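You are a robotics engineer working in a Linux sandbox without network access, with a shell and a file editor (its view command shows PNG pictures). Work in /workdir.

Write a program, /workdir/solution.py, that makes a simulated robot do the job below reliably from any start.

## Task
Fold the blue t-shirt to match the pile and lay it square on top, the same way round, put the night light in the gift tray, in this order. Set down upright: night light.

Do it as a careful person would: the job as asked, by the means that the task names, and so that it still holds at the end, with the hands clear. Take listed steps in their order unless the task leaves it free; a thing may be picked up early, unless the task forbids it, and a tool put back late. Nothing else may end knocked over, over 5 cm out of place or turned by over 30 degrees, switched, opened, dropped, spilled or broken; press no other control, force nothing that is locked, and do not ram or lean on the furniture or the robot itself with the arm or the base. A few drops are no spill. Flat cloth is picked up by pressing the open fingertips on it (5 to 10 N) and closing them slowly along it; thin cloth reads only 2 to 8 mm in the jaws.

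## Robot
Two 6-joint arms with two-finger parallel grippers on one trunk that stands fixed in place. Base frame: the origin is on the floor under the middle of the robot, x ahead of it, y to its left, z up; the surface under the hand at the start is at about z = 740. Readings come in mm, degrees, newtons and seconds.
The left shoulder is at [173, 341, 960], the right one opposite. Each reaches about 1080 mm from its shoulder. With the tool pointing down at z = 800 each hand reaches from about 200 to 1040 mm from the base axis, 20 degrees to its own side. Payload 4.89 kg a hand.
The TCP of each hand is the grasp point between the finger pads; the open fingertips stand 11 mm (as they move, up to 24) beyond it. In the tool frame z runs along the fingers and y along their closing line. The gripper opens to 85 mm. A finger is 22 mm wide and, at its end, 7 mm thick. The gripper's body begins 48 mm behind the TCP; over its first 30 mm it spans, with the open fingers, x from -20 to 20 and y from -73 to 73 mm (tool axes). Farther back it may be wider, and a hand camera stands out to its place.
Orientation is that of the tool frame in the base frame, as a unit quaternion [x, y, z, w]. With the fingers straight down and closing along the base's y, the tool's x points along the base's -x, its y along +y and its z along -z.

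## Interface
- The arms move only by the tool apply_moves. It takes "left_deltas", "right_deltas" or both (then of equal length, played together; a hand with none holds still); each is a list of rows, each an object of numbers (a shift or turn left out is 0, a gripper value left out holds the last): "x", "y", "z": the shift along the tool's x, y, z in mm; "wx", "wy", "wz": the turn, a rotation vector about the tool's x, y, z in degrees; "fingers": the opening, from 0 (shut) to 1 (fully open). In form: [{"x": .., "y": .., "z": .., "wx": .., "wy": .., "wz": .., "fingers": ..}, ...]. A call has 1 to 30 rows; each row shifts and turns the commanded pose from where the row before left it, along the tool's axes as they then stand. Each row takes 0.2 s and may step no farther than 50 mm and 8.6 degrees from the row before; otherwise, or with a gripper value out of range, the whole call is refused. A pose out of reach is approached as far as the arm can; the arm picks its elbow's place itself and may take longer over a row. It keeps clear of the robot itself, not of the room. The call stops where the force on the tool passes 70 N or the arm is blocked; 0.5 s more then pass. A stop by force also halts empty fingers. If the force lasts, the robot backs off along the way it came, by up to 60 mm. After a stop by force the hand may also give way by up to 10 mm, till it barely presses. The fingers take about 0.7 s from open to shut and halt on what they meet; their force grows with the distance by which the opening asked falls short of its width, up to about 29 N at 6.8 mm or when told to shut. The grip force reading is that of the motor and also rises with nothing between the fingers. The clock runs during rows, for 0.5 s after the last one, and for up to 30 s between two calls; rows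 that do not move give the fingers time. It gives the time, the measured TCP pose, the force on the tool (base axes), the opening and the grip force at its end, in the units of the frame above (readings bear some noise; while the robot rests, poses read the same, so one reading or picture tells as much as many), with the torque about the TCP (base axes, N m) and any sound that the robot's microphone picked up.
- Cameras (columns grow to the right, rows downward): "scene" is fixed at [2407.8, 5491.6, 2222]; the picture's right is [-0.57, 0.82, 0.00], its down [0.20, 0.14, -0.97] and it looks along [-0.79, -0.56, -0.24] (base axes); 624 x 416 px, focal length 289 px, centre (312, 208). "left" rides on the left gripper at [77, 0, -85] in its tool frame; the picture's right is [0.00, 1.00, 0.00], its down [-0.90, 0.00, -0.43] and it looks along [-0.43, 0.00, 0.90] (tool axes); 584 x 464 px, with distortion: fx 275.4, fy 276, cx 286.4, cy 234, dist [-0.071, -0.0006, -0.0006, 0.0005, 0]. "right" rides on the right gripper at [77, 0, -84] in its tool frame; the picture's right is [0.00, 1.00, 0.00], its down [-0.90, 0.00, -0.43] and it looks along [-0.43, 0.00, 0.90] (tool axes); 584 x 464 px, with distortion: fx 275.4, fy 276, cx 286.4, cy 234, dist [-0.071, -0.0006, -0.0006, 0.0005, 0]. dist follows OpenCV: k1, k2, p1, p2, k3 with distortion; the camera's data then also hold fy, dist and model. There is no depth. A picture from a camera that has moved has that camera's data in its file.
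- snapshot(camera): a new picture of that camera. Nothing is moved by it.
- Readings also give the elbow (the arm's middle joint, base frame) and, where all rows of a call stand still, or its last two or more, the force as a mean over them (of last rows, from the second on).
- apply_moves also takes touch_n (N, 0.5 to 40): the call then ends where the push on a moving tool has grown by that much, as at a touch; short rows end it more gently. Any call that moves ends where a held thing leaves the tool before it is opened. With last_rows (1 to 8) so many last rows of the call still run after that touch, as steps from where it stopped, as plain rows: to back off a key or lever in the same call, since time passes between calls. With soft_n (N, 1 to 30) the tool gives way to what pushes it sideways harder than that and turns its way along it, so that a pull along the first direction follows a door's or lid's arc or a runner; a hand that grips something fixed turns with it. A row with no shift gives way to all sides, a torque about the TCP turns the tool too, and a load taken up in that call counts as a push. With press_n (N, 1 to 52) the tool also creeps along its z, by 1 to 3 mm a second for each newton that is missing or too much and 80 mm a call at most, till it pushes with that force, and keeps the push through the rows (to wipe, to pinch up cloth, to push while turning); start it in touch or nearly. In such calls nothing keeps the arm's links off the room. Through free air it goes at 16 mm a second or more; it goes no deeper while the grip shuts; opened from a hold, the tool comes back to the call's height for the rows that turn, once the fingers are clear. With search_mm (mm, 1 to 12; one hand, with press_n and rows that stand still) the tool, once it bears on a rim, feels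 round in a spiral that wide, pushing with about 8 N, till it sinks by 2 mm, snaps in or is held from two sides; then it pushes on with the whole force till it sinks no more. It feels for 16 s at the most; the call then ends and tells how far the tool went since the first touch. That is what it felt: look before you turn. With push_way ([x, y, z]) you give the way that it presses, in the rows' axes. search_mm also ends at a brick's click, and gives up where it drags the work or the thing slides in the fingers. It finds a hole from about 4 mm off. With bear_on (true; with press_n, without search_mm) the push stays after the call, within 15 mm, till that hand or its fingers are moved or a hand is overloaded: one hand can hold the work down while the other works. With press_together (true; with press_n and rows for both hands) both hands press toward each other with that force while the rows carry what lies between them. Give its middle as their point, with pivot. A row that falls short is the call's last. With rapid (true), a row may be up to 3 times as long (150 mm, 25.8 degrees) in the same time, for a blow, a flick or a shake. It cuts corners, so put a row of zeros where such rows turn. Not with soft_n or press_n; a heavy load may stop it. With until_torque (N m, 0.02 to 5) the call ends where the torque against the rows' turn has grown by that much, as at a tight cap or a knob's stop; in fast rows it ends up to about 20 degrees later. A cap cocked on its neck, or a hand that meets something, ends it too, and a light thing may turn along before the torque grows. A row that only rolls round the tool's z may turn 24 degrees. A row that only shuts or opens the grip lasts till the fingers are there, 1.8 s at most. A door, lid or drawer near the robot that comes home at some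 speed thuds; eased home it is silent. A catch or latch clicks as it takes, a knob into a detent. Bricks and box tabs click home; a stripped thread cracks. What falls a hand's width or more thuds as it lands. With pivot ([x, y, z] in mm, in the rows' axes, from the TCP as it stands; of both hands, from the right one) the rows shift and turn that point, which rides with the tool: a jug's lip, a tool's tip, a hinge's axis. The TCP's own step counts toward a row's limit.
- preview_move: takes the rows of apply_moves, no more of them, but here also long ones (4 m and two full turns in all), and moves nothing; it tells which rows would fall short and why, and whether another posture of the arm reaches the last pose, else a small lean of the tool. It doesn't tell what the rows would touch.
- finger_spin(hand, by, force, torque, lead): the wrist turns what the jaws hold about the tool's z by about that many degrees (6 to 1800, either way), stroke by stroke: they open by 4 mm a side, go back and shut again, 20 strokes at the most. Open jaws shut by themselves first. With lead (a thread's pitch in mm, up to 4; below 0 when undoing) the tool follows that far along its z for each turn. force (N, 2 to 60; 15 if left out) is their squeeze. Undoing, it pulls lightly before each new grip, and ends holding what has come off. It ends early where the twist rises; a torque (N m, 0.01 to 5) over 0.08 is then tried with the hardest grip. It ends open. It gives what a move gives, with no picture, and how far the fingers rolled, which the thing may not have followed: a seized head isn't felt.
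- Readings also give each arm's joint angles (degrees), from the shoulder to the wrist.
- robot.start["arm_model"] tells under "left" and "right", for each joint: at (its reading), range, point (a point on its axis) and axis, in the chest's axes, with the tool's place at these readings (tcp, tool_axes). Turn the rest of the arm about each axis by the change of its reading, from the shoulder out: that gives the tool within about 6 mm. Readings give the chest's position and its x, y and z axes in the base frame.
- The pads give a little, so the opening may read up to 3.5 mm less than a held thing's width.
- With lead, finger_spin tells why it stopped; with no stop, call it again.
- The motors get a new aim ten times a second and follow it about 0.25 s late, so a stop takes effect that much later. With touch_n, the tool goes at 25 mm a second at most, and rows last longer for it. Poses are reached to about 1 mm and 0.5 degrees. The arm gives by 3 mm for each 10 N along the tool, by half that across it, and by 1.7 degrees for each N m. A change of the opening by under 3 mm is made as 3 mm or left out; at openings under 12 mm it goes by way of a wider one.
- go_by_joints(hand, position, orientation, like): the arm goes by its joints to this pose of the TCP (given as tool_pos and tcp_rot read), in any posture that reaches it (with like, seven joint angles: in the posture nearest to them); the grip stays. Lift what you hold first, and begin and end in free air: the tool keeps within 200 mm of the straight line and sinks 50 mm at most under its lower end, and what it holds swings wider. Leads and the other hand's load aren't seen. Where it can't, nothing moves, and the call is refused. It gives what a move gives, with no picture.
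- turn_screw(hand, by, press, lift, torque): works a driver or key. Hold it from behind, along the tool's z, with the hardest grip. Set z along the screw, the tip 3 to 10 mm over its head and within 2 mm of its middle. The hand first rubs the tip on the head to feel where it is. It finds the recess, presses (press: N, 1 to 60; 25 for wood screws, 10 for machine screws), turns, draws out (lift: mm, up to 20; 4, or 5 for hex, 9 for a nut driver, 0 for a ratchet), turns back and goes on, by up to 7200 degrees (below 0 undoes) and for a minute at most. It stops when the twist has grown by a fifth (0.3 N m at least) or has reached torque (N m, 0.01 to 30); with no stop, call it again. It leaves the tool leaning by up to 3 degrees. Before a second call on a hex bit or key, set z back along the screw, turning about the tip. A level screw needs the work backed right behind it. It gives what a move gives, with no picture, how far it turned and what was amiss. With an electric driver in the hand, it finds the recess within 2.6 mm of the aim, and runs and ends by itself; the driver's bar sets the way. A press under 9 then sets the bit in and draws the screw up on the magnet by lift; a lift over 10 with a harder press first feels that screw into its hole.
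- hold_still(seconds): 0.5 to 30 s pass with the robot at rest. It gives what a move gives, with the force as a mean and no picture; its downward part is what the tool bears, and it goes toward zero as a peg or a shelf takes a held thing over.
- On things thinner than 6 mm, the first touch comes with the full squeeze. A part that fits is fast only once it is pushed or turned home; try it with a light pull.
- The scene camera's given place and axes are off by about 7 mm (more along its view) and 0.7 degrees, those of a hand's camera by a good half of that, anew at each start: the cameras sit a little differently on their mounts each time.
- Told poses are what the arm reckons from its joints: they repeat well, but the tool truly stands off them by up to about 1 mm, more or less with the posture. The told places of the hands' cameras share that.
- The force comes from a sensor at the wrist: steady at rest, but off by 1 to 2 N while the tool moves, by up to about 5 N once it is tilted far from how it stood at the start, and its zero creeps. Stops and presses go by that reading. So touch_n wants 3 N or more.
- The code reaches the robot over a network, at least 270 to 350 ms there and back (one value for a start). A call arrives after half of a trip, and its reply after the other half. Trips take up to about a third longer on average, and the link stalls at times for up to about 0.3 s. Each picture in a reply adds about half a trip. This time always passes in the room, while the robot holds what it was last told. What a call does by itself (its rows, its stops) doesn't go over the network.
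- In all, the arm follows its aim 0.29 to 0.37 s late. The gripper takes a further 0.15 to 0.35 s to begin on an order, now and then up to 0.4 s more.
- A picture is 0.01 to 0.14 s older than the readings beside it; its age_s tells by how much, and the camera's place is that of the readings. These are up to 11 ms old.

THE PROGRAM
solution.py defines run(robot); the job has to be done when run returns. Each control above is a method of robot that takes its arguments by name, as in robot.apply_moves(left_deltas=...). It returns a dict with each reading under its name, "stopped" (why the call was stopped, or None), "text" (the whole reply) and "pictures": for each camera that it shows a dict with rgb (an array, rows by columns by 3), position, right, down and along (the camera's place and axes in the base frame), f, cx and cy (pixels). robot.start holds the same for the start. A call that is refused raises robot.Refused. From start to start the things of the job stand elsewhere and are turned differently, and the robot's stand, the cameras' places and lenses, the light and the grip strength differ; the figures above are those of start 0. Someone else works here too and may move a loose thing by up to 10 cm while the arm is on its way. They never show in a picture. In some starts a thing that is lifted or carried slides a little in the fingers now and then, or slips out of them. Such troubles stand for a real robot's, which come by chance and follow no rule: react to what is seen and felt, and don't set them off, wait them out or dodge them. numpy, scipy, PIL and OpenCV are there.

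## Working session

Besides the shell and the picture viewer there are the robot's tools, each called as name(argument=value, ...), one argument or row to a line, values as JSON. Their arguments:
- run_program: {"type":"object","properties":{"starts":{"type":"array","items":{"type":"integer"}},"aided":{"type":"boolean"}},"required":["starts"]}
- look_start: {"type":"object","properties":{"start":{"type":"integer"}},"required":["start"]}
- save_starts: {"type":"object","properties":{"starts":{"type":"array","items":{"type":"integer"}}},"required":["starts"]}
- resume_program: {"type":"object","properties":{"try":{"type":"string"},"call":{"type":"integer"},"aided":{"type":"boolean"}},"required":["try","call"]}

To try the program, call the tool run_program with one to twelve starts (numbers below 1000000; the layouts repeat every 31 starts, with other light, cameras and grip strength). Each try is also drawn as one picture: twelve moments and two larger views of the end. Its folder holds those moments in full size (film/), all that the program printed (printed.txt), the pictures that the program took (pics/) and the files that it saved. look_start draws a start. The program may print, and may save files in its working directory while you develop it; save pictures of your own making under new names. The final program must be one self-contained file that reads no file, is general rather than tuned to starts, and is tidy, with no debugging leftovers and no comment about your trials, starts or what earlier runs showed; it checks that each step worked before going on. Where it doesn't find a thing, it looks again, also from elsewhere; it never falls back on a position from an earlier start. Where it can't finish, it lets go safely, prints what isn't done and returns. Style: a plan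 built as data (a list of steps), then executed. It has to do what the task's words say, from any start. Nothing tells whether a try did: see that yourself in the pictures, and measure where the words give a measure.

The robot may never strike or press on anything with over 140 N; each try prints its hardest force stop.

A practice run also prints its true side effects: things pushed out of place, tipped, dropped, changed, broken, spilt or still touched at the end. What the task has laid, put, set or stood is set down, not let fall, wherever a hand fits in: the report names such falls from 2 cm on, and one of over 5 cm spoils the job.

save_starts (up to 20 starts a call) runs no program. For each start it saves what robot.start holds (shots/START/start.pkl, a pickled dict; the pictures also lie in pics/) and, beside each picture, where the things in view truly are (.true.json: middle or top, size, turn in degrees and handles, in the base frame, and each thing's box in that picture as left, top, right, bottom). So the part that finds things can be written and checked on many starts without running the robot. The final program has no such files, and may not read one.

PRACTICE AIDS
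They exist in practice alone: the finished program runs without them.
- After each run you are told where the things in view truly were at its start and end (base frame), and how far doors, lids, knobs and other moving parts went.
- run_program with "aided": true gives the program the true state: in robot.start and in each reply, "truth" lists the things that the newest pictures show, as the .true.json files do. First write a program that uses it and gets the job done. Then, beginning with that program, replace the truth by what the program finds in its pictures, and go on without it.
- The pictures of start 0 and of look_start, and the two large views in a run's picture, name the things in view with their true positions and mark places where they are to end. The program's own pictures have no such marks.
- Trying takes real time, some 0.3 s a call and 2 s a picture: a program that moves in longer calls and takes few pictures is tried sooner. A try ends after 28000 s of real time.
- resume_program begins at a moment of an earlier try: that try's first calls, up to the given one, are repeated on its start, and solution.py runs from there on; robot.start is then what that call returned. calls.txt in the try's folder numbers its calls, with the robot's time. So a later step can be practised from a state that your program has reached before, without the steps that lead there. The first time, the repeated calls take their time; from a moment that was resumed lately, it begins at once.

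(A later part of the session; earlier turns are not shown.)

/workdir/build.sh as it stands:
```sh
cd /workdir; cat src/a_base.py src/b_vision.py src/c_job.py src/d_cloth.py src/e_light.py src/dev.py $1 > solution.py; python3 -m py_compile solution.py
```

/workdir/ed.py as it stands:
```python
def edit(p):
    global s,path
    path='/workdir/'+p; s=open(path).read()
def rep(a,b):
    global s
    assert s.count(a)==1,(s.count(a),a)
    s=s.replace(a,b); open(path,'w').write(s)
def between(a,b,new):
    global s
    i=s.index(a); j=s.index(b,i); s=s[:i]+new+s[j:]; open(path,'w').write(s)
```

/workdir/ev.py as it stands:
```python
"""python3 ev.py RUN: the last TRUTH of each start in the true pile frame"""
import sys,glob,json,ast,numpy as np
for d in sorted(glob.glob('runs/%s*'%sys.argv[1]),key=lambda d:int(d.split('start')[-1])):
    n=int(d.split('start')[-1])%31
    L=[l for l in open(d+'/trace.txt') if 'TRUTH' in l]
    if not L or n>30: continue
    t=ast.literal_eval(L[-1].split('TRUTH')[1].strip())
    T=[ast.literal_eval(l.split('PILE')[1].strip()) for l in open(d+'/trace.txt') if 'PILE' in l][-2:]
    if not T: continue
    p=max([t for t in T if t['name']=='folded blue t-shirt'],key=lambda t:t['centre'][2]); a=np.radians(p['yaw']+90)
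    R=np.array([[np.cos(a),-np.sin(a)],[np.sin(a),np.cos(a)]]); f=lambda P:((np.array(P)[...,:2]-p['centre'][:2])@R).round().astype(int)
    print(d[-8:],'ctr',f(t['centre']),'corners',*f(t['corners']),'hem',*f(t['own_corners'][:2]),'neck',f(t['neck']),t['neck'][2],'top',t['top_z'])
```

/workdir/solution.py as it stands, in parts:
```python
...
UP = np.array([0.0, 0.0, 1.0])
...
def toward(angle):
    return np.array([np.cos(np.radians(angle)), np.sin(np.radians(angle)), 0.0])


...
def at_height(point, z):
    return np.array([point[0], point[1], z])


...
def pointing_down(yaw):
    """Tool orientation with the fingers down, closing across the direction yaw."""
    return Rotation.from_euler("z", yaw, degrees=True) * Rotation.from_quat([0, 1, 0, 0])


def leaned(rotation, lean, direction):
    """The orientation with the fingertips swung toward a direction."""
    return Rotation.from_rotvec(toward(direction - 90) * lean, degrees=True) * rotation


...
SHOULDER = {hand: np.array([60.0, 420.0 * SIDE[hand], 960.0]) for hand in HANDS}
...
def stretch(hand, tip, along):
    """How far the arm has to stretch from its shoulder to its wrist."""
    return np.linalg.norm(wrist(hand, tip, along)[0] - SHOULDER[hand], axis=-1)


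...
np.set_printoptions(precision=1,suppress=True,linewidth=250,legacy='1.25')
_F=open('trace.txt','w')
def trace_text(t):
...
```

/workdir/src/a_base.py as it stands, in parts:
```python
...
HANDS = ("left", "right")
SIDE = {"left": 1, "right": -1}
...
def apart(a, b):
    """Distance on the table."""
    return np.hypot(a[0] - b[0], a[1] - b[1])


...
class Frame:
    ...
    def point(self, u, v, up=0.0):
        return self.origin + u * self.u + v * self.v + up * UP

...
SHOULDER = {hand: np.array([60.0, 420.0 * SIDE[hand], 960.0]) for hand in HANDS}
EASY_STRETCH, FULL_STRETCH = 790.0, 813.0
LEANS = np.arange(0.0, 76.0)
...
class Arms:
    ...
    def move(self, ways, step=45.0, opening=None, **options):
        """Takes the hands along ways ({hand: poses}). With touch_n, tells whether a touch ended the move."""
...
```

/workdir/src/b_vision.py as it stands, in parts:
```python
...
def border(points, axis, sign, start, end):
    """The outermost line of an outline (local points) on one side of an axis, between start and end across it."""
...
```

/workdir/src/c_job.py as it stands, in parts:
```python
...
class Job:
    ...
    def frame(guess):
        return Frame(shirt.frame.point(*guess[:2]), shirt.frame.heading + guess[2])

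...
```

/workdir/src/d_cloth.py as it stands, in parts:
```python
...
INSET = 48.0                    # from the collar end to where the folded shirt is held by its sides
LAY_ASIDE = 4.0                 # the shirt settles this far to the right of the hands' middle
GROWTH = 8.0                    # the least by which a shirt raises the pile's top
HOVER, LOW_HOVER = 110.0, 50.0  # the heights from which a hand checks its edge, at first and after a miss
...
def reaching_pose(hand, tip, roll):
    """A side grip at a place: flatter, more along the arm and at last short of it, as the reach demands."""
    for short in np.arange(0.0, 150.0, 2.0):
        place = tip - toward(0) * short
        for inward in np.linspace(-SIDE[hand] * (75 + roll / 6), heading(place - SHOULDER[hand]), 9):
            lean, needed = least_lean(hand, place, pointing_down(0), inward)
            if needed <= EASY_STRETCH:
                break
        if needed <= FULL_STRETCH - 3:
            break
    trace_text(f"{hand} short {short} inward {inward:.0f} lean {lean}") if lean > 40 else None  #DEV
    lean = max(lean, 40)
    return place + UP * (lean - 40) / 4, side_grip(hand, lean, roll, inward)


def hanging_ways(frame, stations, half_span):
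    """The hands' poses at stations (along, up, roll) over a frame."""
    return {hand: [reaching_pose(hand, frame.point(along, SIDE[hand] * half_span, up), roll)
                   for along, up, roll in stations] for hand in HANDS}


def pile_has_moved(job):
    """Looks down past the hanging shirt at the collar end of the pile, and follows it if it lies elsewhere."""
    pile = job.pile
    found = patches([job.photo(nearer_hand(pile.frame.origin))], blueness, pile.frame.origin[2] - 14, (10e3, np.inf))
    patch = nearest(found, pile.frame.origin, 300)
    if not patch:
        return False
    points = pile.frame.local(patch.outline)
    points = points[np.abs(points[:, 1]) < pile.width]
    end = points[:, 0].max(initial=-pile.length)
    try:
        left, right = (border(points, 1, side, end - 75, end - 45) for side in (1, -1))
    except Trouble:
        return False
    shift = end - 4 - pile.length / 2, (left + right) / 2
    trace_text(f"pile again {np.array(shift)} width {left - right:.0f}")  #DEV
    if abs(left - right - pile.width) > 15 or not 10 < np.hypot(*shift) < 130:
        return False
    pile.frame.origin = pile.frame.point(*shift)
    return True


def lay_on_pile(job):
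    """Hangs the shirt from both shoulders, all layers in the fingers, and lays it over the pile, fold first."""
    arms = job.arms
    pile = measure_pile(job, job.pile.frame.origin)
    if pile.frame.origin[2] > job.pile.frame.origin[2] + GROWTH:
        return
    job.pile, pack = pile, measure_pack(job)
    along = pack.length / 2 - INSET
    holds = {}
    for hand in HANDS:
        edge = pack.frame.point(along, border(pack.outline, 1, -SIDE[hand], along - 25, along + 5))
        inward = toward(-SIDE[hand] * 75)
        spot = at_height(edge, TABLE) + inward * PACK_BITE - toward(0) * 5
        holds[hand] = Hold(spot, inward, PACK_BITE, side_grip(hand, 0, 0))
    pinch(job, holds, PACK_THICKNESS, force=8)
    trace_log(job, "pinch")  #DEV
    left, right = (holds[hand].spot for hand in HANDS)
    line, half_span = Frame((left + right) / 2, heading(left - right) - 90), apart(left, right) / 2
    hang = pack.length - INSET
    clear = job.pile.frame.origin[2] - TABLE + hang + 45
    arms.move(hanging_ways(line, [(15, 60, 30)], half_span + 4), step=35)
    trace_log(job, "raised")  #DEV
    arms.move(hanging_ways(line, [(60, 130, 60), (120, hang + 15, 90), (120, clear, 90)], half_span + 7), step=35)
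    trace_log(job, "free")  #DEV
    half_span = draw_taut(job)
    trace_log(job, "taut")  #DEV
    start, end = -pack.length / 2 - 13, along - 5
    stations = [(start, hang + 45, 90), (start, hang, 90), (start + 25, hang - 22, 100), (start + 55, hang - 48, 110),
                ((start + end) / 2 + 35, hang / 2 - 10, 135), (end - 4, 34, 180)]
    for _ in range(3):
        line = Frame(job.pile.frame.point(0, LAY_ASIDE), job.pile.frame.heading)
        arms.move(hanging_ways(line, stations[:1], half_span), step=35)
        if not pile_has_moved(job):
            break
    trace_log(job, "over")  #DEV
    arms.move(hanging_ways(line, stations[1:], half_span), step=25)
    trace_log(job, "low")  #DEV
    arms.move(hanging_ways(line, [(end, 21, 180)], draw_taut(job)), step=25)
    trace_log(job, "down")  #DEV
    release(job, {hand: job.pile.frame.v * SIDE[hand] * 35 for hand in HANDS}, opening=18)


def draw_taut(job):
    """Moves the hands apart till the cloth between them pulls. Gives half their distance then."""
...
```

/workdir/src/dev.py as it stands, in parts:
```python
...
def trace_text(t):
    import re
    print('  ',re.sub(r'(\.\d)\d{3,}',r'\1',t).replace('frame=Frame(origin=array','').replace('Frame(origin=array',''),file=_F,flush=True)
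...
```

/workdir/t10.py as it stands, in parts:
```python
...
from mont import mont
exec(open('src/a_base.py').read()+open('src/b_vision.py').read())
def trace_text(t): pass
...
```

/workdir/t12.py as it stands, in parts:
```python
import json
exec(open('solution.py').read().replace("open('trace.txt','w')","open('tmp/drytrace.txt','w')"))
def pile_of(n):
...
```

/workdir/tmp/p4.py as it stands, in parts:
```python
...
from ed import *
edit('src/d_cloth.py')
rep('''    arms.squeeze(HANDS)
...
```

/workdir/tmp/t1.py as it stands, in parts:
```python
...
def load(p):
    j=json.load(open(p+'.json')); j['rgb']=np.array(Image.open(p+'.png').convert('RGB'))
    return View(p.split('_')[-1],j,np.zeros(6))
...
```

```bash
cd /workdir; cat > t13.py <<'EOF'
exec(open('solution.py').read().replace("open('trace.txt','w')","open('tmp/drytrace.txt','w')"))
from scipy.optimize import brentq
for z in (796,801,810,830):
  best=[]
  for az in range(-80,-40,2):
    for lean in range(50,80,2):
        al=leaned(pointing_down(0),lean,az).apply(UP)
        f=lambda r:stretch('left',at_height(SHOULDER['left'],z)+toward(-54)*r,al)-815.5
        best.append((brentq(f,900,1300),az,lean))
  print(z,sorted(best)[::-1][:3])
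EOF
python3 t13.py; grep -h "taut\|short" runs/052_start*/trace.txt | grep -v "|" | head -60; python3 ev.py 052
```

```text
796 [(1097.440959383475, -56, 60), (1097.4201112384258, -56, 62), (1097.311992454833, -58, 60)]
801 [(1098.1850722504914, -56, 62), (1098.1446120114854, -56, 60), (1098.0529026707145, -54, 62)]
810 [(1099.4832643269579, -56, 62), (1099.3533422778553, -54, 62), (1099.3328453754998, -56, 60)]
830 [(1102.0077743640184, -56, 62), (1101.9293205191766, -56, 64), (1101.8826636780173, -54, 62)]
   taut 148 164
   taut 162 167
   taut 148 163
   left short 0.0 inward -93 lean 41.0
   left short 0.0 inward -83 lean 58.0
   left short 4.0 inward -56 lean 62.0
   taut 161 167
   left short 10.0 inward -56 lean 61.0
   left short 72.0 inward -59 lean 61.0
   left short 60.0 inward -58 lean 61.0
   left short 48.0 inward -58 lean 61.0
   left short 0.0 inward -58 lean 66.0
   left short 0.0 inward -58 lean 61.0
   taut 149 158
   taut 158 165
   taut 141 155
   taut 155 157
   taut 153 163
   left short 0.0 inward -85 lean 51.0
   taut 162 163
   left short 0.0 inward -78 lean 46.0
   left short 0.0 inward -52 lean 61.0
   left short 0.0 inward -65 lean 57.0
   left short 0.0 inward -52 lean 61.0
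   taut 151 160
   taut 156 160
   taut 156 162
   taut 163 167
   left short 0.0 inward -98 lean 48.0
   left short 0.0 inward -98 lean 49.0
   left short 0.0 inward -98 lean 47.0
   taut 153 167
   taut 166 172
   taut 151 160
   taut 157 160
   taut 144 157
   taut 154 158
   taut 149 161
   taut 159 163
   taut 145 157
   left short 0.0 inward -105 lean 54.0
   taut 155 161
   left short 0.0 inward -99 lean 44.0
   left short 0.0 inward -87 lean 51.0
   left short 0.0 inward -87 lean 50.0
   left short 0.0 inward -87 lean 51.0
_start19 ctr [-11   1] corners [ 107 -108] [116  97] [-111  106] [-117  -98] hem [109  35] [111 -45] neck [102   0] 788 top 812
_start49 ctr [-11   0] corners [ 110 -100] [110 111] [-105   99] [-100 -102] hem [108  49] [106 -36] neck [62 -3] 789 top 824
_start50 ctr [-13   0] corners [ 108 -113] [114 108] [-111  104] [-115 -100] hem [109  56] [112 -60] neck [67  5] 786 top 817
_start78 ctr [-13   4] corners [ 115 -100] [112 108] [-114  105] [-114  -98] hem [107  49] [115 -35] neck [99 12] 789 top 816
_start79 ctr [-14   2] corners [114 101] [-114  106] [-113  -98] [ 111 -107] hem [114  43] [108 -42] neck [97  2] 788 top 813
_start93 ctr [-10   4] corners [116 107] [-106  106] [-98 -96] [ 117 -103] hem [118  46] [111 -37] neck [89  9] 789 top 818
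_start99 ctr [-8  0] corners [122 -96] [119 103] [-105  103] [-110 -100] hem [119  44] [117 -33] neck [106   2] 788 top 814
start100 ctr [-10  -4] corners [ 111 -116] [123  89] [-105  106] [-113  -95] hem [113  25] [113 -55] neck [100 -10] 789 top 816
start105 ctr [-3 -3] corners [124  92] [-99 109] [-102  -91] [ 115 -111] hem [132  49] [112 -50] neck [108  -4] 788 top 814
start124 ctr [-15  -4] corners [118 104] [-120  102] [-118 -102] [ 116 -107] hem [119  52] [104 -59] neck [92  1] 789 top 814
start126 ctr [-10   0] corners [ 113 -102] [120  98] [-108  104] [-113  -98] hem [110  39] [109 -37] neck [100  -2] 787 top 823
start137 ctr [-7 -5] corners [112 100] [-102  101] [-107 -102] [ 116 -105] hem [119  38] [113 -43] neck [106 -14] 788 top 815
```

save_starts(
  starts=[58,89,120,151,182,213,244,275],
)

```text
shots/58: start.pkl, pics/000_scene.true.json, pics/000_right.true.json, pics/000_left.true.json
shots/89: start.pkl, pics/000_scene.true.json, pics/000_right.true.json, pics/000_left.true.json
shots/120: start.pkl, pics/000_scene.true.json, pics/000_right.true.json, pics/000_left.true.json
shots/151: start.pkl, pics/000_scene.true.json, pics/000_right.true.json, pics/000_left.true.json
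shots/182: start.pkl, pics/000_scene.true.json, pics/000_right.true.json, pics/000_left.true.json
shots/213: start.pkl, pics/000_scene.true.json, pics/000_right.true.json, pics/000_left.true.json
shots/244: start.pkl, pics/000_scene.true.json, pics/000_right.true.json, pics/000_left.true.json
shots/275: start.pkl, pics/000_scene.true.json, pics/000_right.true.json, pics/000_left.true.json
```

```bash
cd /workdir; rm -rf tmp/src_1840; cp -r src tmp/src_1840; ls runs/052_start49/pics | head -80 | tr '\n' ' '; cat ed.py; grep -n "hem \[" runs/052_start49/trace.txt | head
```

```text
000_left.json 000_left.png 000_right.json 000_right.png 000_scene.json 000_scene.png 002_left.json 002_left.png 003_right.json 003_right.png 007_left.json 007_left.png 010_left.json 010_left.png 014_right.json 014_right.png 017_right.json 017_right.png 020_right.json 020_right.png 022_right.json 022_right.png 026_left.json 026_left.png 029_left.json 029_left.png 030_right.json 030_right.png 034_left.json 034_left.png 036_left.json 036_left.png 039_left.json 039_left.png 043_right.json 043_right.png 044_left.json 044_left.png 057_left.json 057_left.png 060_left.json 060_left.png 064_left.json 064_left.png 065_right.json 065_right.png 078_left.json 078_left.png 080_left.json 080_left.png 084_left.json 084_left.png 085_right.json 085_right.png 094_left.json 094_left.png 095_right.json 095_right.png 104_left.json 104_left.png 106_left.json 106_left.png 115_left.json 115_left.png 118_right.json 118_right.png 120_right.json 120_right.png 124_left.json 124_left.png 128_left.json 128_left.png 129_right.json 129_right.png 143_right.json 143_right.png 153_right.json 153_right.png 155_right.json 155_right.png def edit(p):
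    global s,path
    path='/workdir/'+p; s=open(path).read()
def rep(a,b):
    global s
    assert s.count(a)==1,(s.count(a),a)
    s=s.replace(a,b); open(path,'w').write(s)
def between(a,b,new):
    global s
    i=s.index(a); j=s.index(b,i); s=s[:i]+new+s[j:]; open(path,'w').write(s)
```

```bash
cd /workdir; python3 - <<'EOF'
exec(open('ed.py').read())
edit('src/a_base.py')
rep("EASY_STRETCH, FULL_STRETCH = 790.0, 813.0","EASY_STRETCH, FULL_STRETCH = 790.0, 816.5")
edit('src/d_cloth.py')
rep("if needed <= FULL_STRETCH - 3:","if needed <= FULL_STRETCH - 1.5:")
rep("GROWTH = 8.0 ","FARTHEST = 1095.0               # how far from its shoulder a hand gets on the pile\nGROWTH = 8.0 ")
between("def hanging_ways(","def pile_has_moved",'''def hanging_ways(frame, stations, half_span, setbacks=None):
    """The hands' poses at stations (along, up, roll) over a frame, each set back along the cloth as it holds it."""
    def tip(hand, along, up, roll):
        back, up_too = (setbacks or {}).get(hand, 0) * toward(roll)[:2]
        return frame.point(along + back, SIDE[hand] * half_span, up - up_too)

    return {hand: [reaching_pose(hand, tip(hand, *station), station[2]) for station in stations] for hand in HANDS}


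def reach_allowances(pile):
    """For a far pile: how much farther from the collar each hand holds, and how far to the left the shirt goes."""
    ends = {hand: pile.frame.point(pile.length / 2 - INSET, SIDE[hand] * 85) for hand in HANDS}
    lacks = {hand: np.clip(apart(ends[hand], SHOULDER[hand]) - FARTHEST, 0, 33) for hand in HANDS}
    return variant(lacks)  #DEV
    return {hand: 0.75 * lack for hand, lack in lacks.items()}, (lacks["left"] - lacks["right"]) / 3


''')
between("    along = pack.length / 2 - INSET\n    holds = {}","    for hand in HANDS:\n        edge",'''    along = pack.length / 2 - INSET
    setbacks, aside = reach_allowances(pile)
    holds = {}
''')
rep("""        edge = pack.frame.point(along, border(pack.outline, 1, -SIDE[hand], along - 25, along + 5))
""","""        own = along - setbacks[hand]
        edge = pack.frame.point(own, border(pack.outline, 1, -SIDE[hand], own - 25, own + 5))
""")
rep("left, right = (holds[hand].spot for hand in HANDS)","left, right = (holds[hand].spot + pack.frame.u * setbacks[hand] for hand in HANDS)")
rep("""    arms.move(hanging_ways(line, [(15, 60, 30)], half_span + 4), step=35)
""","""
    def pass_through(stations, half_span, step):
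        arms.move(hanging_ways(line, stations, half_span, setbacks), step=step)

    pass_through([(15, 60, 30)], half_span + 4, 35)
""")
rep("arms.move(hanging_ways(line, [(60, 130, 60), (120, hang + 15, 90), (120, clear, 90)], half_span + 7), step=35)","pass_through([(60, 130, 60), (120, hang + 15, 90), (120, clear, 90)], half_span + 7, 35)")
rep("job.pile.frame.point(0, LAY_ASIDE)","job.pile.frame.point(0, LAY_ASIDE + aside)")
rep("arms.move(hanging_ways(line, stations[:1], half_span), step=35)","pass_through(stations[:1], half_span, 35)")
rep("arms.move(hanging_ways(line, stations[1:], half_span), step=25)","pass_through(stations[1:], half_span, 25)")
rep("arms.move(hanging_ways(line, [(end, 21, 180)], draw_taut(job)), step=25)","pass_through([(end, 21, 180)], draw_taut(job), 25)")
EOF
python3 - <<'EOF'
import pickle
for n in (58,89,120,151,182,213,244,275):
    s=pickle.load(open(f'/workdir/shots/{n}/start.pkl','rb')); print(n,s['pictures']['scene']['position'],s['left_tool_pos'])
    import json
    T=[]
    for c in ('left','right','scene'): T+=json.load(open(f'/workdir/shots/{n}/pics/000_{c}.true.json'))['things']
    print('   ',{(tuple(t['centre']),t['yaw']) for t in T if t['name']=='folded blue t-shirt'})
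EOF
```

```text
58 [2125.6 5851.1 2082.1] [536.9, 162.8, 982.4]
    {((644.0, -585.0, 750.0), -94.0), ((647.0, -575.0, 771.0), -92.0)}
89 [4294.2 5192.6 1969.9] [583.5, 110.4, 993.0]
    {((644.0, -585.0, 750.0), -94.0), ((647.0, -575.0, 771.0), -92.0)}
120 [2455.6 5312.  2275. ] [435.9, 566.5, 1119.4]
    {((644.0, -585.0, 750.0), -94.0), ((647.0, -575.0, 771.0), -92.0)}
151 [  -1.9   -5.2 1498.8] [538.2, 154.7, 1071.9]
    {((644.0, -585.0, 750.0), -94.0), ((647.0, -575.0, 771.0), -92.0)}
182 [  -2.    -6.7 1498.9] [701.4, 203.0, 998.2]
    {((644.0, -585.0, 750.0), -94.0), ((647.0, -575.0, 771.0), -92.0)}
213 [2408.2 5457.4 2108. ] [534.2, 169.2, 1064.6]
    {((644.0, -585.0, 750.0), -94.0), ((647.0, -575.0, 771.0), -92.0)}
244 [2360.8 5621.3 1818.1] [547.0, 125.3, 1042.3]
    {((644.0, -585.0, 750.0), -94.0), ((647.0, -575.0, 771.0), -92.0)}
275 [1304.8 6154.8 2206.2] [428.8, 567.9, 1128.7]
    {((644.0, -585.0, 750.0), -94.0), ((647.0, -575.0, 771.0), -92.0)}
```

```bash
cd /workdir; cat x8.py > x14.py; cat >> x14.py <<'EOF'
_run=run
def run(robot):
    global KIND
    x=robot.start['left_tool_pos'][0]
    KIND='sym' if min(abs(x-a) for a in (538.2,701.4,534.2))<.3 else 'none' if min(abs(x-a) for a in (547.0,428.8))<.3 else 'asym'
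    _run(robot)
def variant(lacks):
    m=max(lacks.values())
    r={'asym':{h:.75*l for h,l in lacks.items()},'sym':dict.fromkeys(HANDS,.75*m),'none':dict.fromkeys(HANDS,0)}[KIND],m/3
    trace_text(f'VARIANT {KIND} {r}')
    return r
EOF
cat >> src/dev.py <<'EOF'
def variant(lacks):
    r={hand: 0.75 * lack for hand, lack in lacks.items()}, (lacks["left"] - lacks["right"]) / 3
    trace_text(f'VARIANT {r}'); return r
EOF
bash build.sh; (python3 dry2.py 27 23 > tmp/d1.txt 2>&1; grep "short\|VARI" tmp/drytrace.txt >> tmp/d1.txt) ; cat tmp/d1.txt; nproc
```

```text
27 Done.
     gap 58 t 359 calls 153 cpu 12 ['sweep_up', 'pinch'] {'left': array([-145.,   86.]), 'right': array([-129.,  118.])}
23 Done.
     gap 47 t 356 calls 153 cpu 12 ['sweep_up', 'pinch'] {'left': array([-148.,   58.]), 'right': array([-125.,  129.])}
   VARIANT ({'left': 24.6, 'right': 0.0}, 10.9)
   left short 0.0 inward -82 lean 51.0
   left short 0.0 inward -55 lean 62.0
   left short 0.0 inward -54 lean 61.0
   left short 112.0 inward -60 lean 61.0
   left short 100.0 inward -59 lean 61.0
   left short 90.0 inward -58 lean 61.0
   left short 0.0 inward -58 lean 66.0
   left short 0.0 inward -58 lean 61.0
   VARIANT ({'left': 0.0, 'right': 0.0}, 0.0)
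   left short 0.0 inward -105 lean 56.0
   left short 0.0 inward -105 lean 45.0
   left short 0.0 inward -78 lean 47.0
   left short 0.0 inward -85 lean 54.0
   left short 0.0 inward -78 lean 47.0
2
```

```bash
cd /workdir; bash build.sh x14.py
```

```text
(no output)
```

run_program(
  starts=[58,89,120,151,182,213,244,275,54,85],
  aided=true,
)

```text
start 58: the program ran to its end; ended at 451 s after 215 calls; force stops 0; side effects: none; picture: runs/064_start58/film.png
truly, at the start (base frame, mm): blue t-shirt middle [737.0, -100.0, 742.0], its own corners (two of the hem, then the upper outer ends) [[482.0, -288.0, 742.0], [473.0, 77.0, 742.0], [858.0, 177.0, 743.0], [870.0, -371.0, 743.0]], the middle of its top edge [961.0, -95.0, 742.0], 100% lying open; works tray top [887.0, -530.0, 744.0], turned -109.0 degrees; folded blue t-shirt middle [647.0, -575.0, 771.0], turned -92.0 degrees; folded blue t-shirt middle [644.0, -585.0, 750.0], turned -94.0 degrees; gift tray middle [887.0, -530.0, 751.0], turned -109.0 degrees
truly, at the end (base frame, mm): blue t-shirt middle [638.0, -575.0, 794.0], its own corners (two of the hem, then the upper outer ends) [[770.0, -525.0, 789.0], [752.0, -629.0, 793.0], [621.0, -554.0, 786.0], [627.0, -612.0, 791.0]], the middle of its top edge [750.0, -588.0, 789.0], 27% lying open; night light middle [888.0, -529.0, 772.0], turned 57.0 degrees; works tray top [887.0, -530.0, 744.0], turned -109.0 degrees; folded blue t-shirt middle [647.0, -575.0, 771.0], turned -92.0 degrees; folded blue t-shirt middle [644.0, -585.0, 750.0], turned -94.0 degrees
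Done.

start 89: the program ran to its end; ended at 439 s after 217 calls; force stops 0; side effects: none; picture: runs/064_start89/film.png
truly, at the start (base frame, mm): blue t-shirt middle [737.0, -100.0, 742.0], its own corners (two of the hem, then the upper outer ends) [[482.0, -288.0, 742.0], [473.0, 77.0, 742.0], [858.0, 177.0, 743.0], [870.0, -371.0, 743.0]], the middle of its top edge [961.0, -95.0, 742.0], 100% lying open; night light middle [793.0, 371.0, 768.0], turned 57.0 degrees; works tray top [887.0, -530.0, 744.0], turned -109.0 degrees; folded blue t-shirt middle [647.0, -575.0, 771.0], turned -92.0 degrees; folded blue t-shirt middle [644.0, -585.0, 750.0], turned -94.0 degrees; gift tray middle [887.0, -530.0, 751.0], turned -109.0 degrees
truly, at the end (base frame, mm): blue t-shirt middle [634.0, -558.0, 793.0], its own corners (two of the hem, then the upper outer ends) [[763.0, -489.0, 791.0], [753.0, -594.0, 797.0], [622.0, -527.0, 786.0], [631.0, -595.0, 791.0]], the middle of its top edge [726.0, -566.0, 787.0], 26% lying open; night light middle [888.0, -530.0, 772.0], turned 57.0 degrees; works tray top [887.0, -530.0, 744.0], turned -109.0 degrees; folded blue t-shirt middle [647.0, -575.0, 771.0], turned -92.0 degrees; folded blue t-shirt middle [644.0, -585.0, 750.0], turned -94.0 degrees
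Done.

start 120: the program ran to its end; ended at 444 s after 210 calls; force stops 0; side effects: none; picture: runs/064_start120/film.png
truly, at the start (base frame, mm): blue t-shirt middle [737.0, -100.0, 742.0], its own corners (two of the hem, then the upper outer ends) [[481.0, -288.0, 742.0], [473.0, 76.0, 742.0], [858.0, 177.0, 743.0], [870.0, -371.0, 743.0]], the middle of its top edge [961.0, -95.0, 742.0], 100% lying open; night light middle [793.0, 371.0, 768.0], turned 57.0 degrees; works tray top [887.0, -530.0, 744.0], turned -109.0 degrees; folded blue t-shirt middle [647.0, -575.0, 771.0], turned -92.0 degrees; folded blue t-shirt middle [644.0, -585.0, 750.0], turned -94.0 degrees; gift tray middle [887.0, -530.0, 751.0], turned -109.0 degrees
truly, at the end (base frame, mm): blue t-shirt middle [635.0, -563.0, 794.0], its own corners (two of the hem, then the upper outer ends) [[762.0, -494.0, 793.0], [753.0, -601.0, 792.0], [606.0, -546.0, 786.0], [632.0, -596.0, 792.0]], the middle of its top edge [744.0, -561.0, 789.0], 26% lying open; night light middle [887.0, -531.0, 772.0], turned 61.0 degrees; works tray top [887.0, -530.0, 744.0], turned -109.0 degrees; folded blue t-shirt middle [647.0, -575.0, 771.0], turned -92.0 degrees; folded blue t-shirt middle [644.0, -585.0, 750.0], turned -94.0 degrees
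Done.

start 151: the program ran to its end; ended at 442 s after 213 calls; force stops 0; side effects: none; picture: runs/064_start151/film.png
truly, at the start (base frame, mm): blue t-shirt middle [737.0, -100.0, 742.0], its own corners (two of the hem, then the upper outer ends) [[481.0, -288.0, 742.0], [473.0, 76.0, 742.0], [858.0, 177.0, 743.0], [870.0, -371.0, 743.0]], the middle of its top edge [961.0, -95.0, 742.0], 100% lying open; night light middle [793.0, 371.0, 768.0], turned 57.0 degrees; works tray top [887.0, -530.0, 744.0], turned -109.0 degrees; folded blue t-shirt middle [647.0, -575.0, 771.0], turned -92.0 degrees; folded blue t-shirt middle [644.0, -585.0, 750.0], turned -94.0 degrees
truly, at the end (base frame, mm): blue t-shirt middle [636.0, -566.0, 795.0], its own corners (two of the hem, then the upper outer ends) [[725.0, -515.0, 783.0], [760.0, -613.0, 791.0], [638.0, -520.0, 799.0], [628.0, -615.0, 797.0]], the middle of its top edge [743.0, -571.0, 789.0], 25% lying open; night light middle [886.0, -531.0, 772.0], turned 57.0 degrees; works tray top [887.0, -530.0, 744.0], turned -109.0 degrees; folded blue t-shirt middle [647.0, -575.0, 771.0], turned -92.0 degrees; folded blue t-shirt middle [644.0, -585.0, 750.0], turned -94.0 degrees
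Done.

start 182: the program ran to its end; ended at 427 s after 212 calls; force stops 0; side effects: none; picture: runs/064_start182/film.png
truly, at the start (base frame, mm): blue t-shirt middle [737.0, -100.0, 742.0], its own corners (two of the hem, then the upper outer ends) [[481.0, -288.0, 742.0], [473.0, 76.0, 742.0], [858.0, 177.0, 743.0], [870.0, -371.0, 743.0]], the middle of its top edge [961.0, -95.0, 742.0], 100% lying open; night light middle [793.0, 371.0, 768.0], turned 57.0 degrees; works tray top [887.0, -530.0, 744.0], turned -109.0 degrees; folded blue t-shirt middle [647.0, -575.0, 771.0], turned -92.0 degrees; folded blue t-shirt middle [644.0, -585.0, 750.0], turned -94.0 degrees; gift tray middle [887.0, -530.0, 751.0], turned -109.0 degrees
truly, at the end (base frame, mm): blue t-shirt middle [637.0, -563.0, 794.0], its own corners (two of the hem, then the upper outer ends) [[722.0, -492.0, 783.0], [748.0, -593.0, 792.0], [619.0, -540.0, 786.0], [635.0, -595.0, 790.0]], the middle of its top edge [745.0, -560.0, 787.0], 25% lying open; night light middle [889.0, -529.0, 772.0], turned 57.0 degrees; works tray top [887.0, -530.0, 744.0], turned -109.0 degrees; folded blue t-shirt middle [647.0, -575.0, 771.0], turned -92.0 degrees; folded blue t-shirt middle [644.0, -585.0, 750.0], turned -94.0 degrees
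Done.

start 213: the program ran to its end; ended at 425 s after 219 calls; force stops 0; side effects: none; picture: runs/064_start213/film.png
truly, at the start (base frame, mm): blue t-shirt middle [737.0, -100.0, 742.0], its own corners (two of the hem, then the upper outer ends) [[481.0, -288.0, 742.0], [473.0, 76.0, 742.0], [858.0, 177.0, 743.0], [870.0, -371.0, 743.0]], the middle of its top edge [961.0, -95.0, 742.0], 100% lying open; night light middle [793.0, 371.0, 768.0], turned 57.0 degrees; works tray top [887.0, -530.0, 744.0], turned -109.0 degrees; folded blue t-shirt middle [647.0, -575.0, 771.0], turned -92.0 degrees; folded blue t-shirt middle [644.0, -585.0, 750.0], turned -94.0 degrees
truly, at the end (base frame, mm): blue t-shirt middle [632.0, -570.0, 794.0], its own corners (two of the hem, then the upper outer ends) [[757.0, -494.0, 784.0], [751.0, -607.0, 796.0], [616.0, -528.0, 786.0], [635.0, -621.0, 793.0]], the middle of its top edge [738.0, -570.0, 793.0], 26% lying open; night light middle [887.0, -527.0, 772.0], turned 59.0 degrees; works tray top [887.0, -531.0, 744.0], turned -109.0 degrees; folded blue t-shirt middle [647.0, -575.0, 771.0], turned -92.0 degrees; folded blue t-shirt middle [644.0, -585.0, 750.0], turned -94.0 degrees
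Done.

start 244: the program ran to its end; ended at 421 s after 213 calls; force stops 0; side effects: none; picture: runs/064_start244/film.png
truly, at the start (base frame, mm): blue t-shirt middle [737.0, -100.0, 742.0], its own corners (two of the hem, then the upper outer ends) [[481.0, -288.0, 742.0], [473.0, 76.0, 742.0], [858.0, 177.0, 743.0], [870.0, -371.0, 743.0]], the middle of its top edge [961.0, -95.0, 742.0], 100% lying open; works tray top [887.0, -530.0, 744.0], turned -109.0 degrees; folded blue t-shirt middle [647.0, -575.0, 771.0], turned -92.0 degrees; folded blue t-shirt middle [644.0, -585.0, 750.0], turned -94.0 degrees
truly, at the end (base frame, mm): blue t-shirt middle [630.0, -572.0, 795.0], its own corners (two of the hem, then the upper outer ends) [[746.0, -526.0, 789.0], [755.0, -609.0, 797.0], [614.0, -529.0, 788.0], [627.0, -615.0, 791.0]], the middle of its top edge [717.0, -563.0, 794.0], 25% lying open; night light middle [886.0, -533.0, 772.0], turned 56.0 degrees; works tray top [887.0, -530.0, 744.0], turned -109.0 degrees; folded blue t-shirt middle [647.0, -575.0, 771.0], turned -92.0 degrees; folded blue t-shirt middle [644.0, -585.0, 750.0], turned -94.0 degrees
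Done.

start 275: the program ran to its end; ended at 442 s after 218 calls; force stops 0; side effects: none; picture: runs/064_start275/film.png
truly, at the start (base frame, mm): blue t-shirt middle [737.0, -100.0, 742.0], its own corners (two of the hem, then the upper outer ends) [[481.0, -288.0, 742.0], [473.0, 76.0, 742.0], [858.0, 177.0, 743.0], [870.0, -371.0, 743.0]], the middle of its top edge [961.0, -95.0, 742.0], 100% lying open; night light middle [793.0, 371.0, 768.0], turned 57.0 degrees; folded blue t-shirt middle [647.0, -575.0, 771.0], turned -92.0 degrees; folded blue t-shirt middle [644.0, -585.0, 750.0], turned -94.0 degrees
truly, at the end (base frame, mm): blue t-shirt middle [627.0, -576.0, 794.0], its own corners (two of the hem, then the upper outer ends) [[746.0, -525.0, 789.0], [742.0, -616.0, 792.0], [616.0, -550.0, 786.0], [619.0, -606.0, 790.0]], the middle of its top edge [737.0, -574.0, 790.0], 26% lying open; night light middle [890.0, -531.0, 772.0], turned 57.0 degrees; works tray top [887.0, -530.0, 744.0], turned -109.0 degrees; folded blue t-shirt middle [647.0, -575.0, 771.0], turned -92.0 degrees; folded blue t-shirt middle [644.0, -585.0, 750.0], turned -94.0 degrees
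Done.

start 54: the program ran to its end; ended at 439 s after 217 calls; force stops 0; side effects: none; picture: runs/064_start54/film.png
truly, at the start (base frame, mm): blue t-shirt middle [727.0, -50.0, 742.0], its own corners (two of the hem, then the upper outer ends) [[474.0, -242.0, 742.0], [461.0, 123.0, 742.0], [843.0, 229.0, 743.0], [864.0, -319.0, 743.0]], the middle of its top edge [951.0, -41.0, 742.0], 100% lying open; night light middle [770.0, 308.0, 768.0], turned 178.0 degrees; works tray top [947.0, -510.0, 744.0], turned -73.0 degrees; folded blue t-shirt middle [649.0, -440.0, 771.0], turned -88.0 degrees; folded blue t-shirt middle [647.0, -447.0, 750.0], turned -91.0 degrees
truly, at the end (base frame, mm): blue t-shirt middle [640.0, -439.0, 793.0], its own corners (two of the hem, then the upper outer ends) [[764.0, -383.0, 795.0], [760.0, -466.0, 791.0], [632.0, -402.0, 786.0], [636.0, -487.0, 794.0]], the middle of its top edge [753.0, -429.0, 788.0], 27% lying open; night light middle [936.0, -508.0, 772.0], turned 116.0 degrees; works tray top [947.0, -510.0, 744.0], turned -73.0 degrees; folded blue t-shirt middle [649.0, -440.0, 771.0], turned -88.0 degrees; folded blue t-shirt middle [647.0, -447.0, 750.0], turned -91.0 degrees
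bring the night light within reach: the left hand lost its hold
Done.

start 85: the program ran to its end; ended at 419 s after 215 calls; force stops 0; side effects: none; picture: runs/064_start85/film.png
truly, at the start (base frame, mm): blue t-shirt middle [727.0, -50.0, 742.0], its own corners (two of the hem, then the upper outer ends) [[474.0, -242.0, 742.0], [461.0, 122.0, 742.0], [843.0, 229.0, 743.0], [864.0, -319.0, 743.0]], the middle of its top edge [951.0, -41.0, 742.0], 100% lying open; night light middle [770.0, 308.0, 768.0], turned 178.0 degrees; works tray top [947.0, -510.0, 744.0], turned -73.0 degrees; folded blue t-shirt middle [649.0, -440.0, 771.0], turned -88.0 degrees; folded blue t-shirt middle [647.0, -447.0, 750.0], turned -91.0 degrees
truly, at the end (base frame, mm): blue t-shirt middle [635.0, -439.0, 792.0], its own corners (two of the hem, then the upper outer ends) [[767.0, -375.0, 793.0], [758.0, -473.0, 796.0], [614.0, -434.0, 786.0], [622.0, -472.0, 791.0]], the middle of its top edge [744.0, -433.0, 787.0], 29% lying open; night light middle [951.0, -510.0, 772.0], turned 178.0 degrees; works tray top [947.0, -510.0, 744.0], turned -73.0 degrees; folded blue t-shirt middle [649.0, -440.0, 771.0], turned -88.0 degrees; folded blue t-shirt middle [647.0, -447.0, 750.0], turned -91.0 degrees
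Done.
```

```bash
cd /workdir; python3 ev.py 064; grep "VARIANT\|MISSED" runs/064*/trace.txt | cut -c1-140; python3 fin2.py 064
```

```text
_start54 ctr [-9  1] corners [118 -95] [113 110] [-112   98] [-104 -100] hem [117  53] [110 -30] neck [104   7] 788 top 815
_start58 ctr [-9  0] corners [ 98 103] [-99 113] [-104  -91] [ 109 -107] hem [121  54] [107 -50] neck [103  -9] 789 top 819
_start85 ctr [-14   1] corners [114 -97] [118 114] [-118  105] [-115  -99] hem [120  61] [108 -37] neck [95  4] 787 top 814
_start89 ctr [-14  17] corners [110 -77] [ 90 122] [-110  118] [-105  -83] hem [113  90] [107 -15] neck [79 12] 787 top 817
start120 ctr [-12  12] corners [106 -88] [ 96 120] [-114  112] [-109  -89] hem [112  85] [107 -22] neck [96 17] 789 top 817
start151 ctr [-11   9] corners [ 75 113] [-104  116] [-106  -86] [105 -85] hem [76 63] [114 -34] neck [96  7] 789 top 821
start182 ctr [-10  12] corners [111 -77] [ 78 125] [-104  113] [-105  -90] hem [72 86] [102 -14] neck [97 18] 787 top 821
start213 ctr [-15   4] corners [110 -80] [ 89 124] [-114  108] [-110  -95] hem [107  85] [105 -28] neck [91  8] 793 top 818
start244 ctr [-17   2] corners [114 -94] [ 77 102] [-119  103] [-111  -94] hem [97 52] [109 -30] neck [70 14] 794 top 826
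start275 ctr [-20  -2] corners [ 109 -100] [ 82 107] [-124  102] [-109  -97] hem [97 53] [ 96 -38] neck [90  4] 790 top 816
runs/064_start120/trace.txt:   VARIANT asym ({'left': 24.2, 'right': 0.0}, 10.7)
runs/064_start151/trace.txt:   VARIANT sym ({'left': 24.75, 'right': 24.75}, 11.0)
runs/064_start182/trace.txt:   VARIANT sym ({'left': 23.2, 'right': 23.2}, 10.3)
runs/064_start213/trace.txt:   VARIANT sym ({'left': 22.4, 'right': 22.4}, 9.9)
runs/064_start244/trace.txt:   VARIANT none ({'left': 0, 'right': 0}, 10.8)
runs/064_start275/trace.txt:   VARIANT none ({'left': 0, 'right': 0}, 10.8)
runs/064_start54/trace.txt:   VARIANT none ({'left': 0, 'right': 0}, 0.0)
runs/064_start58/trace.txt:   VARIANT asym ({'left': 23.9, 'right': 0.0}, 10.6)
runs/064_start85/trace.txt:   VARIANT asym ({'left': 0.0, 'right': 0.0}, 0.0)
runs/064_start89/trace.txt:   VARIANT asym ({'left': 24.4, 'right': 0.0}, 10.8)
```

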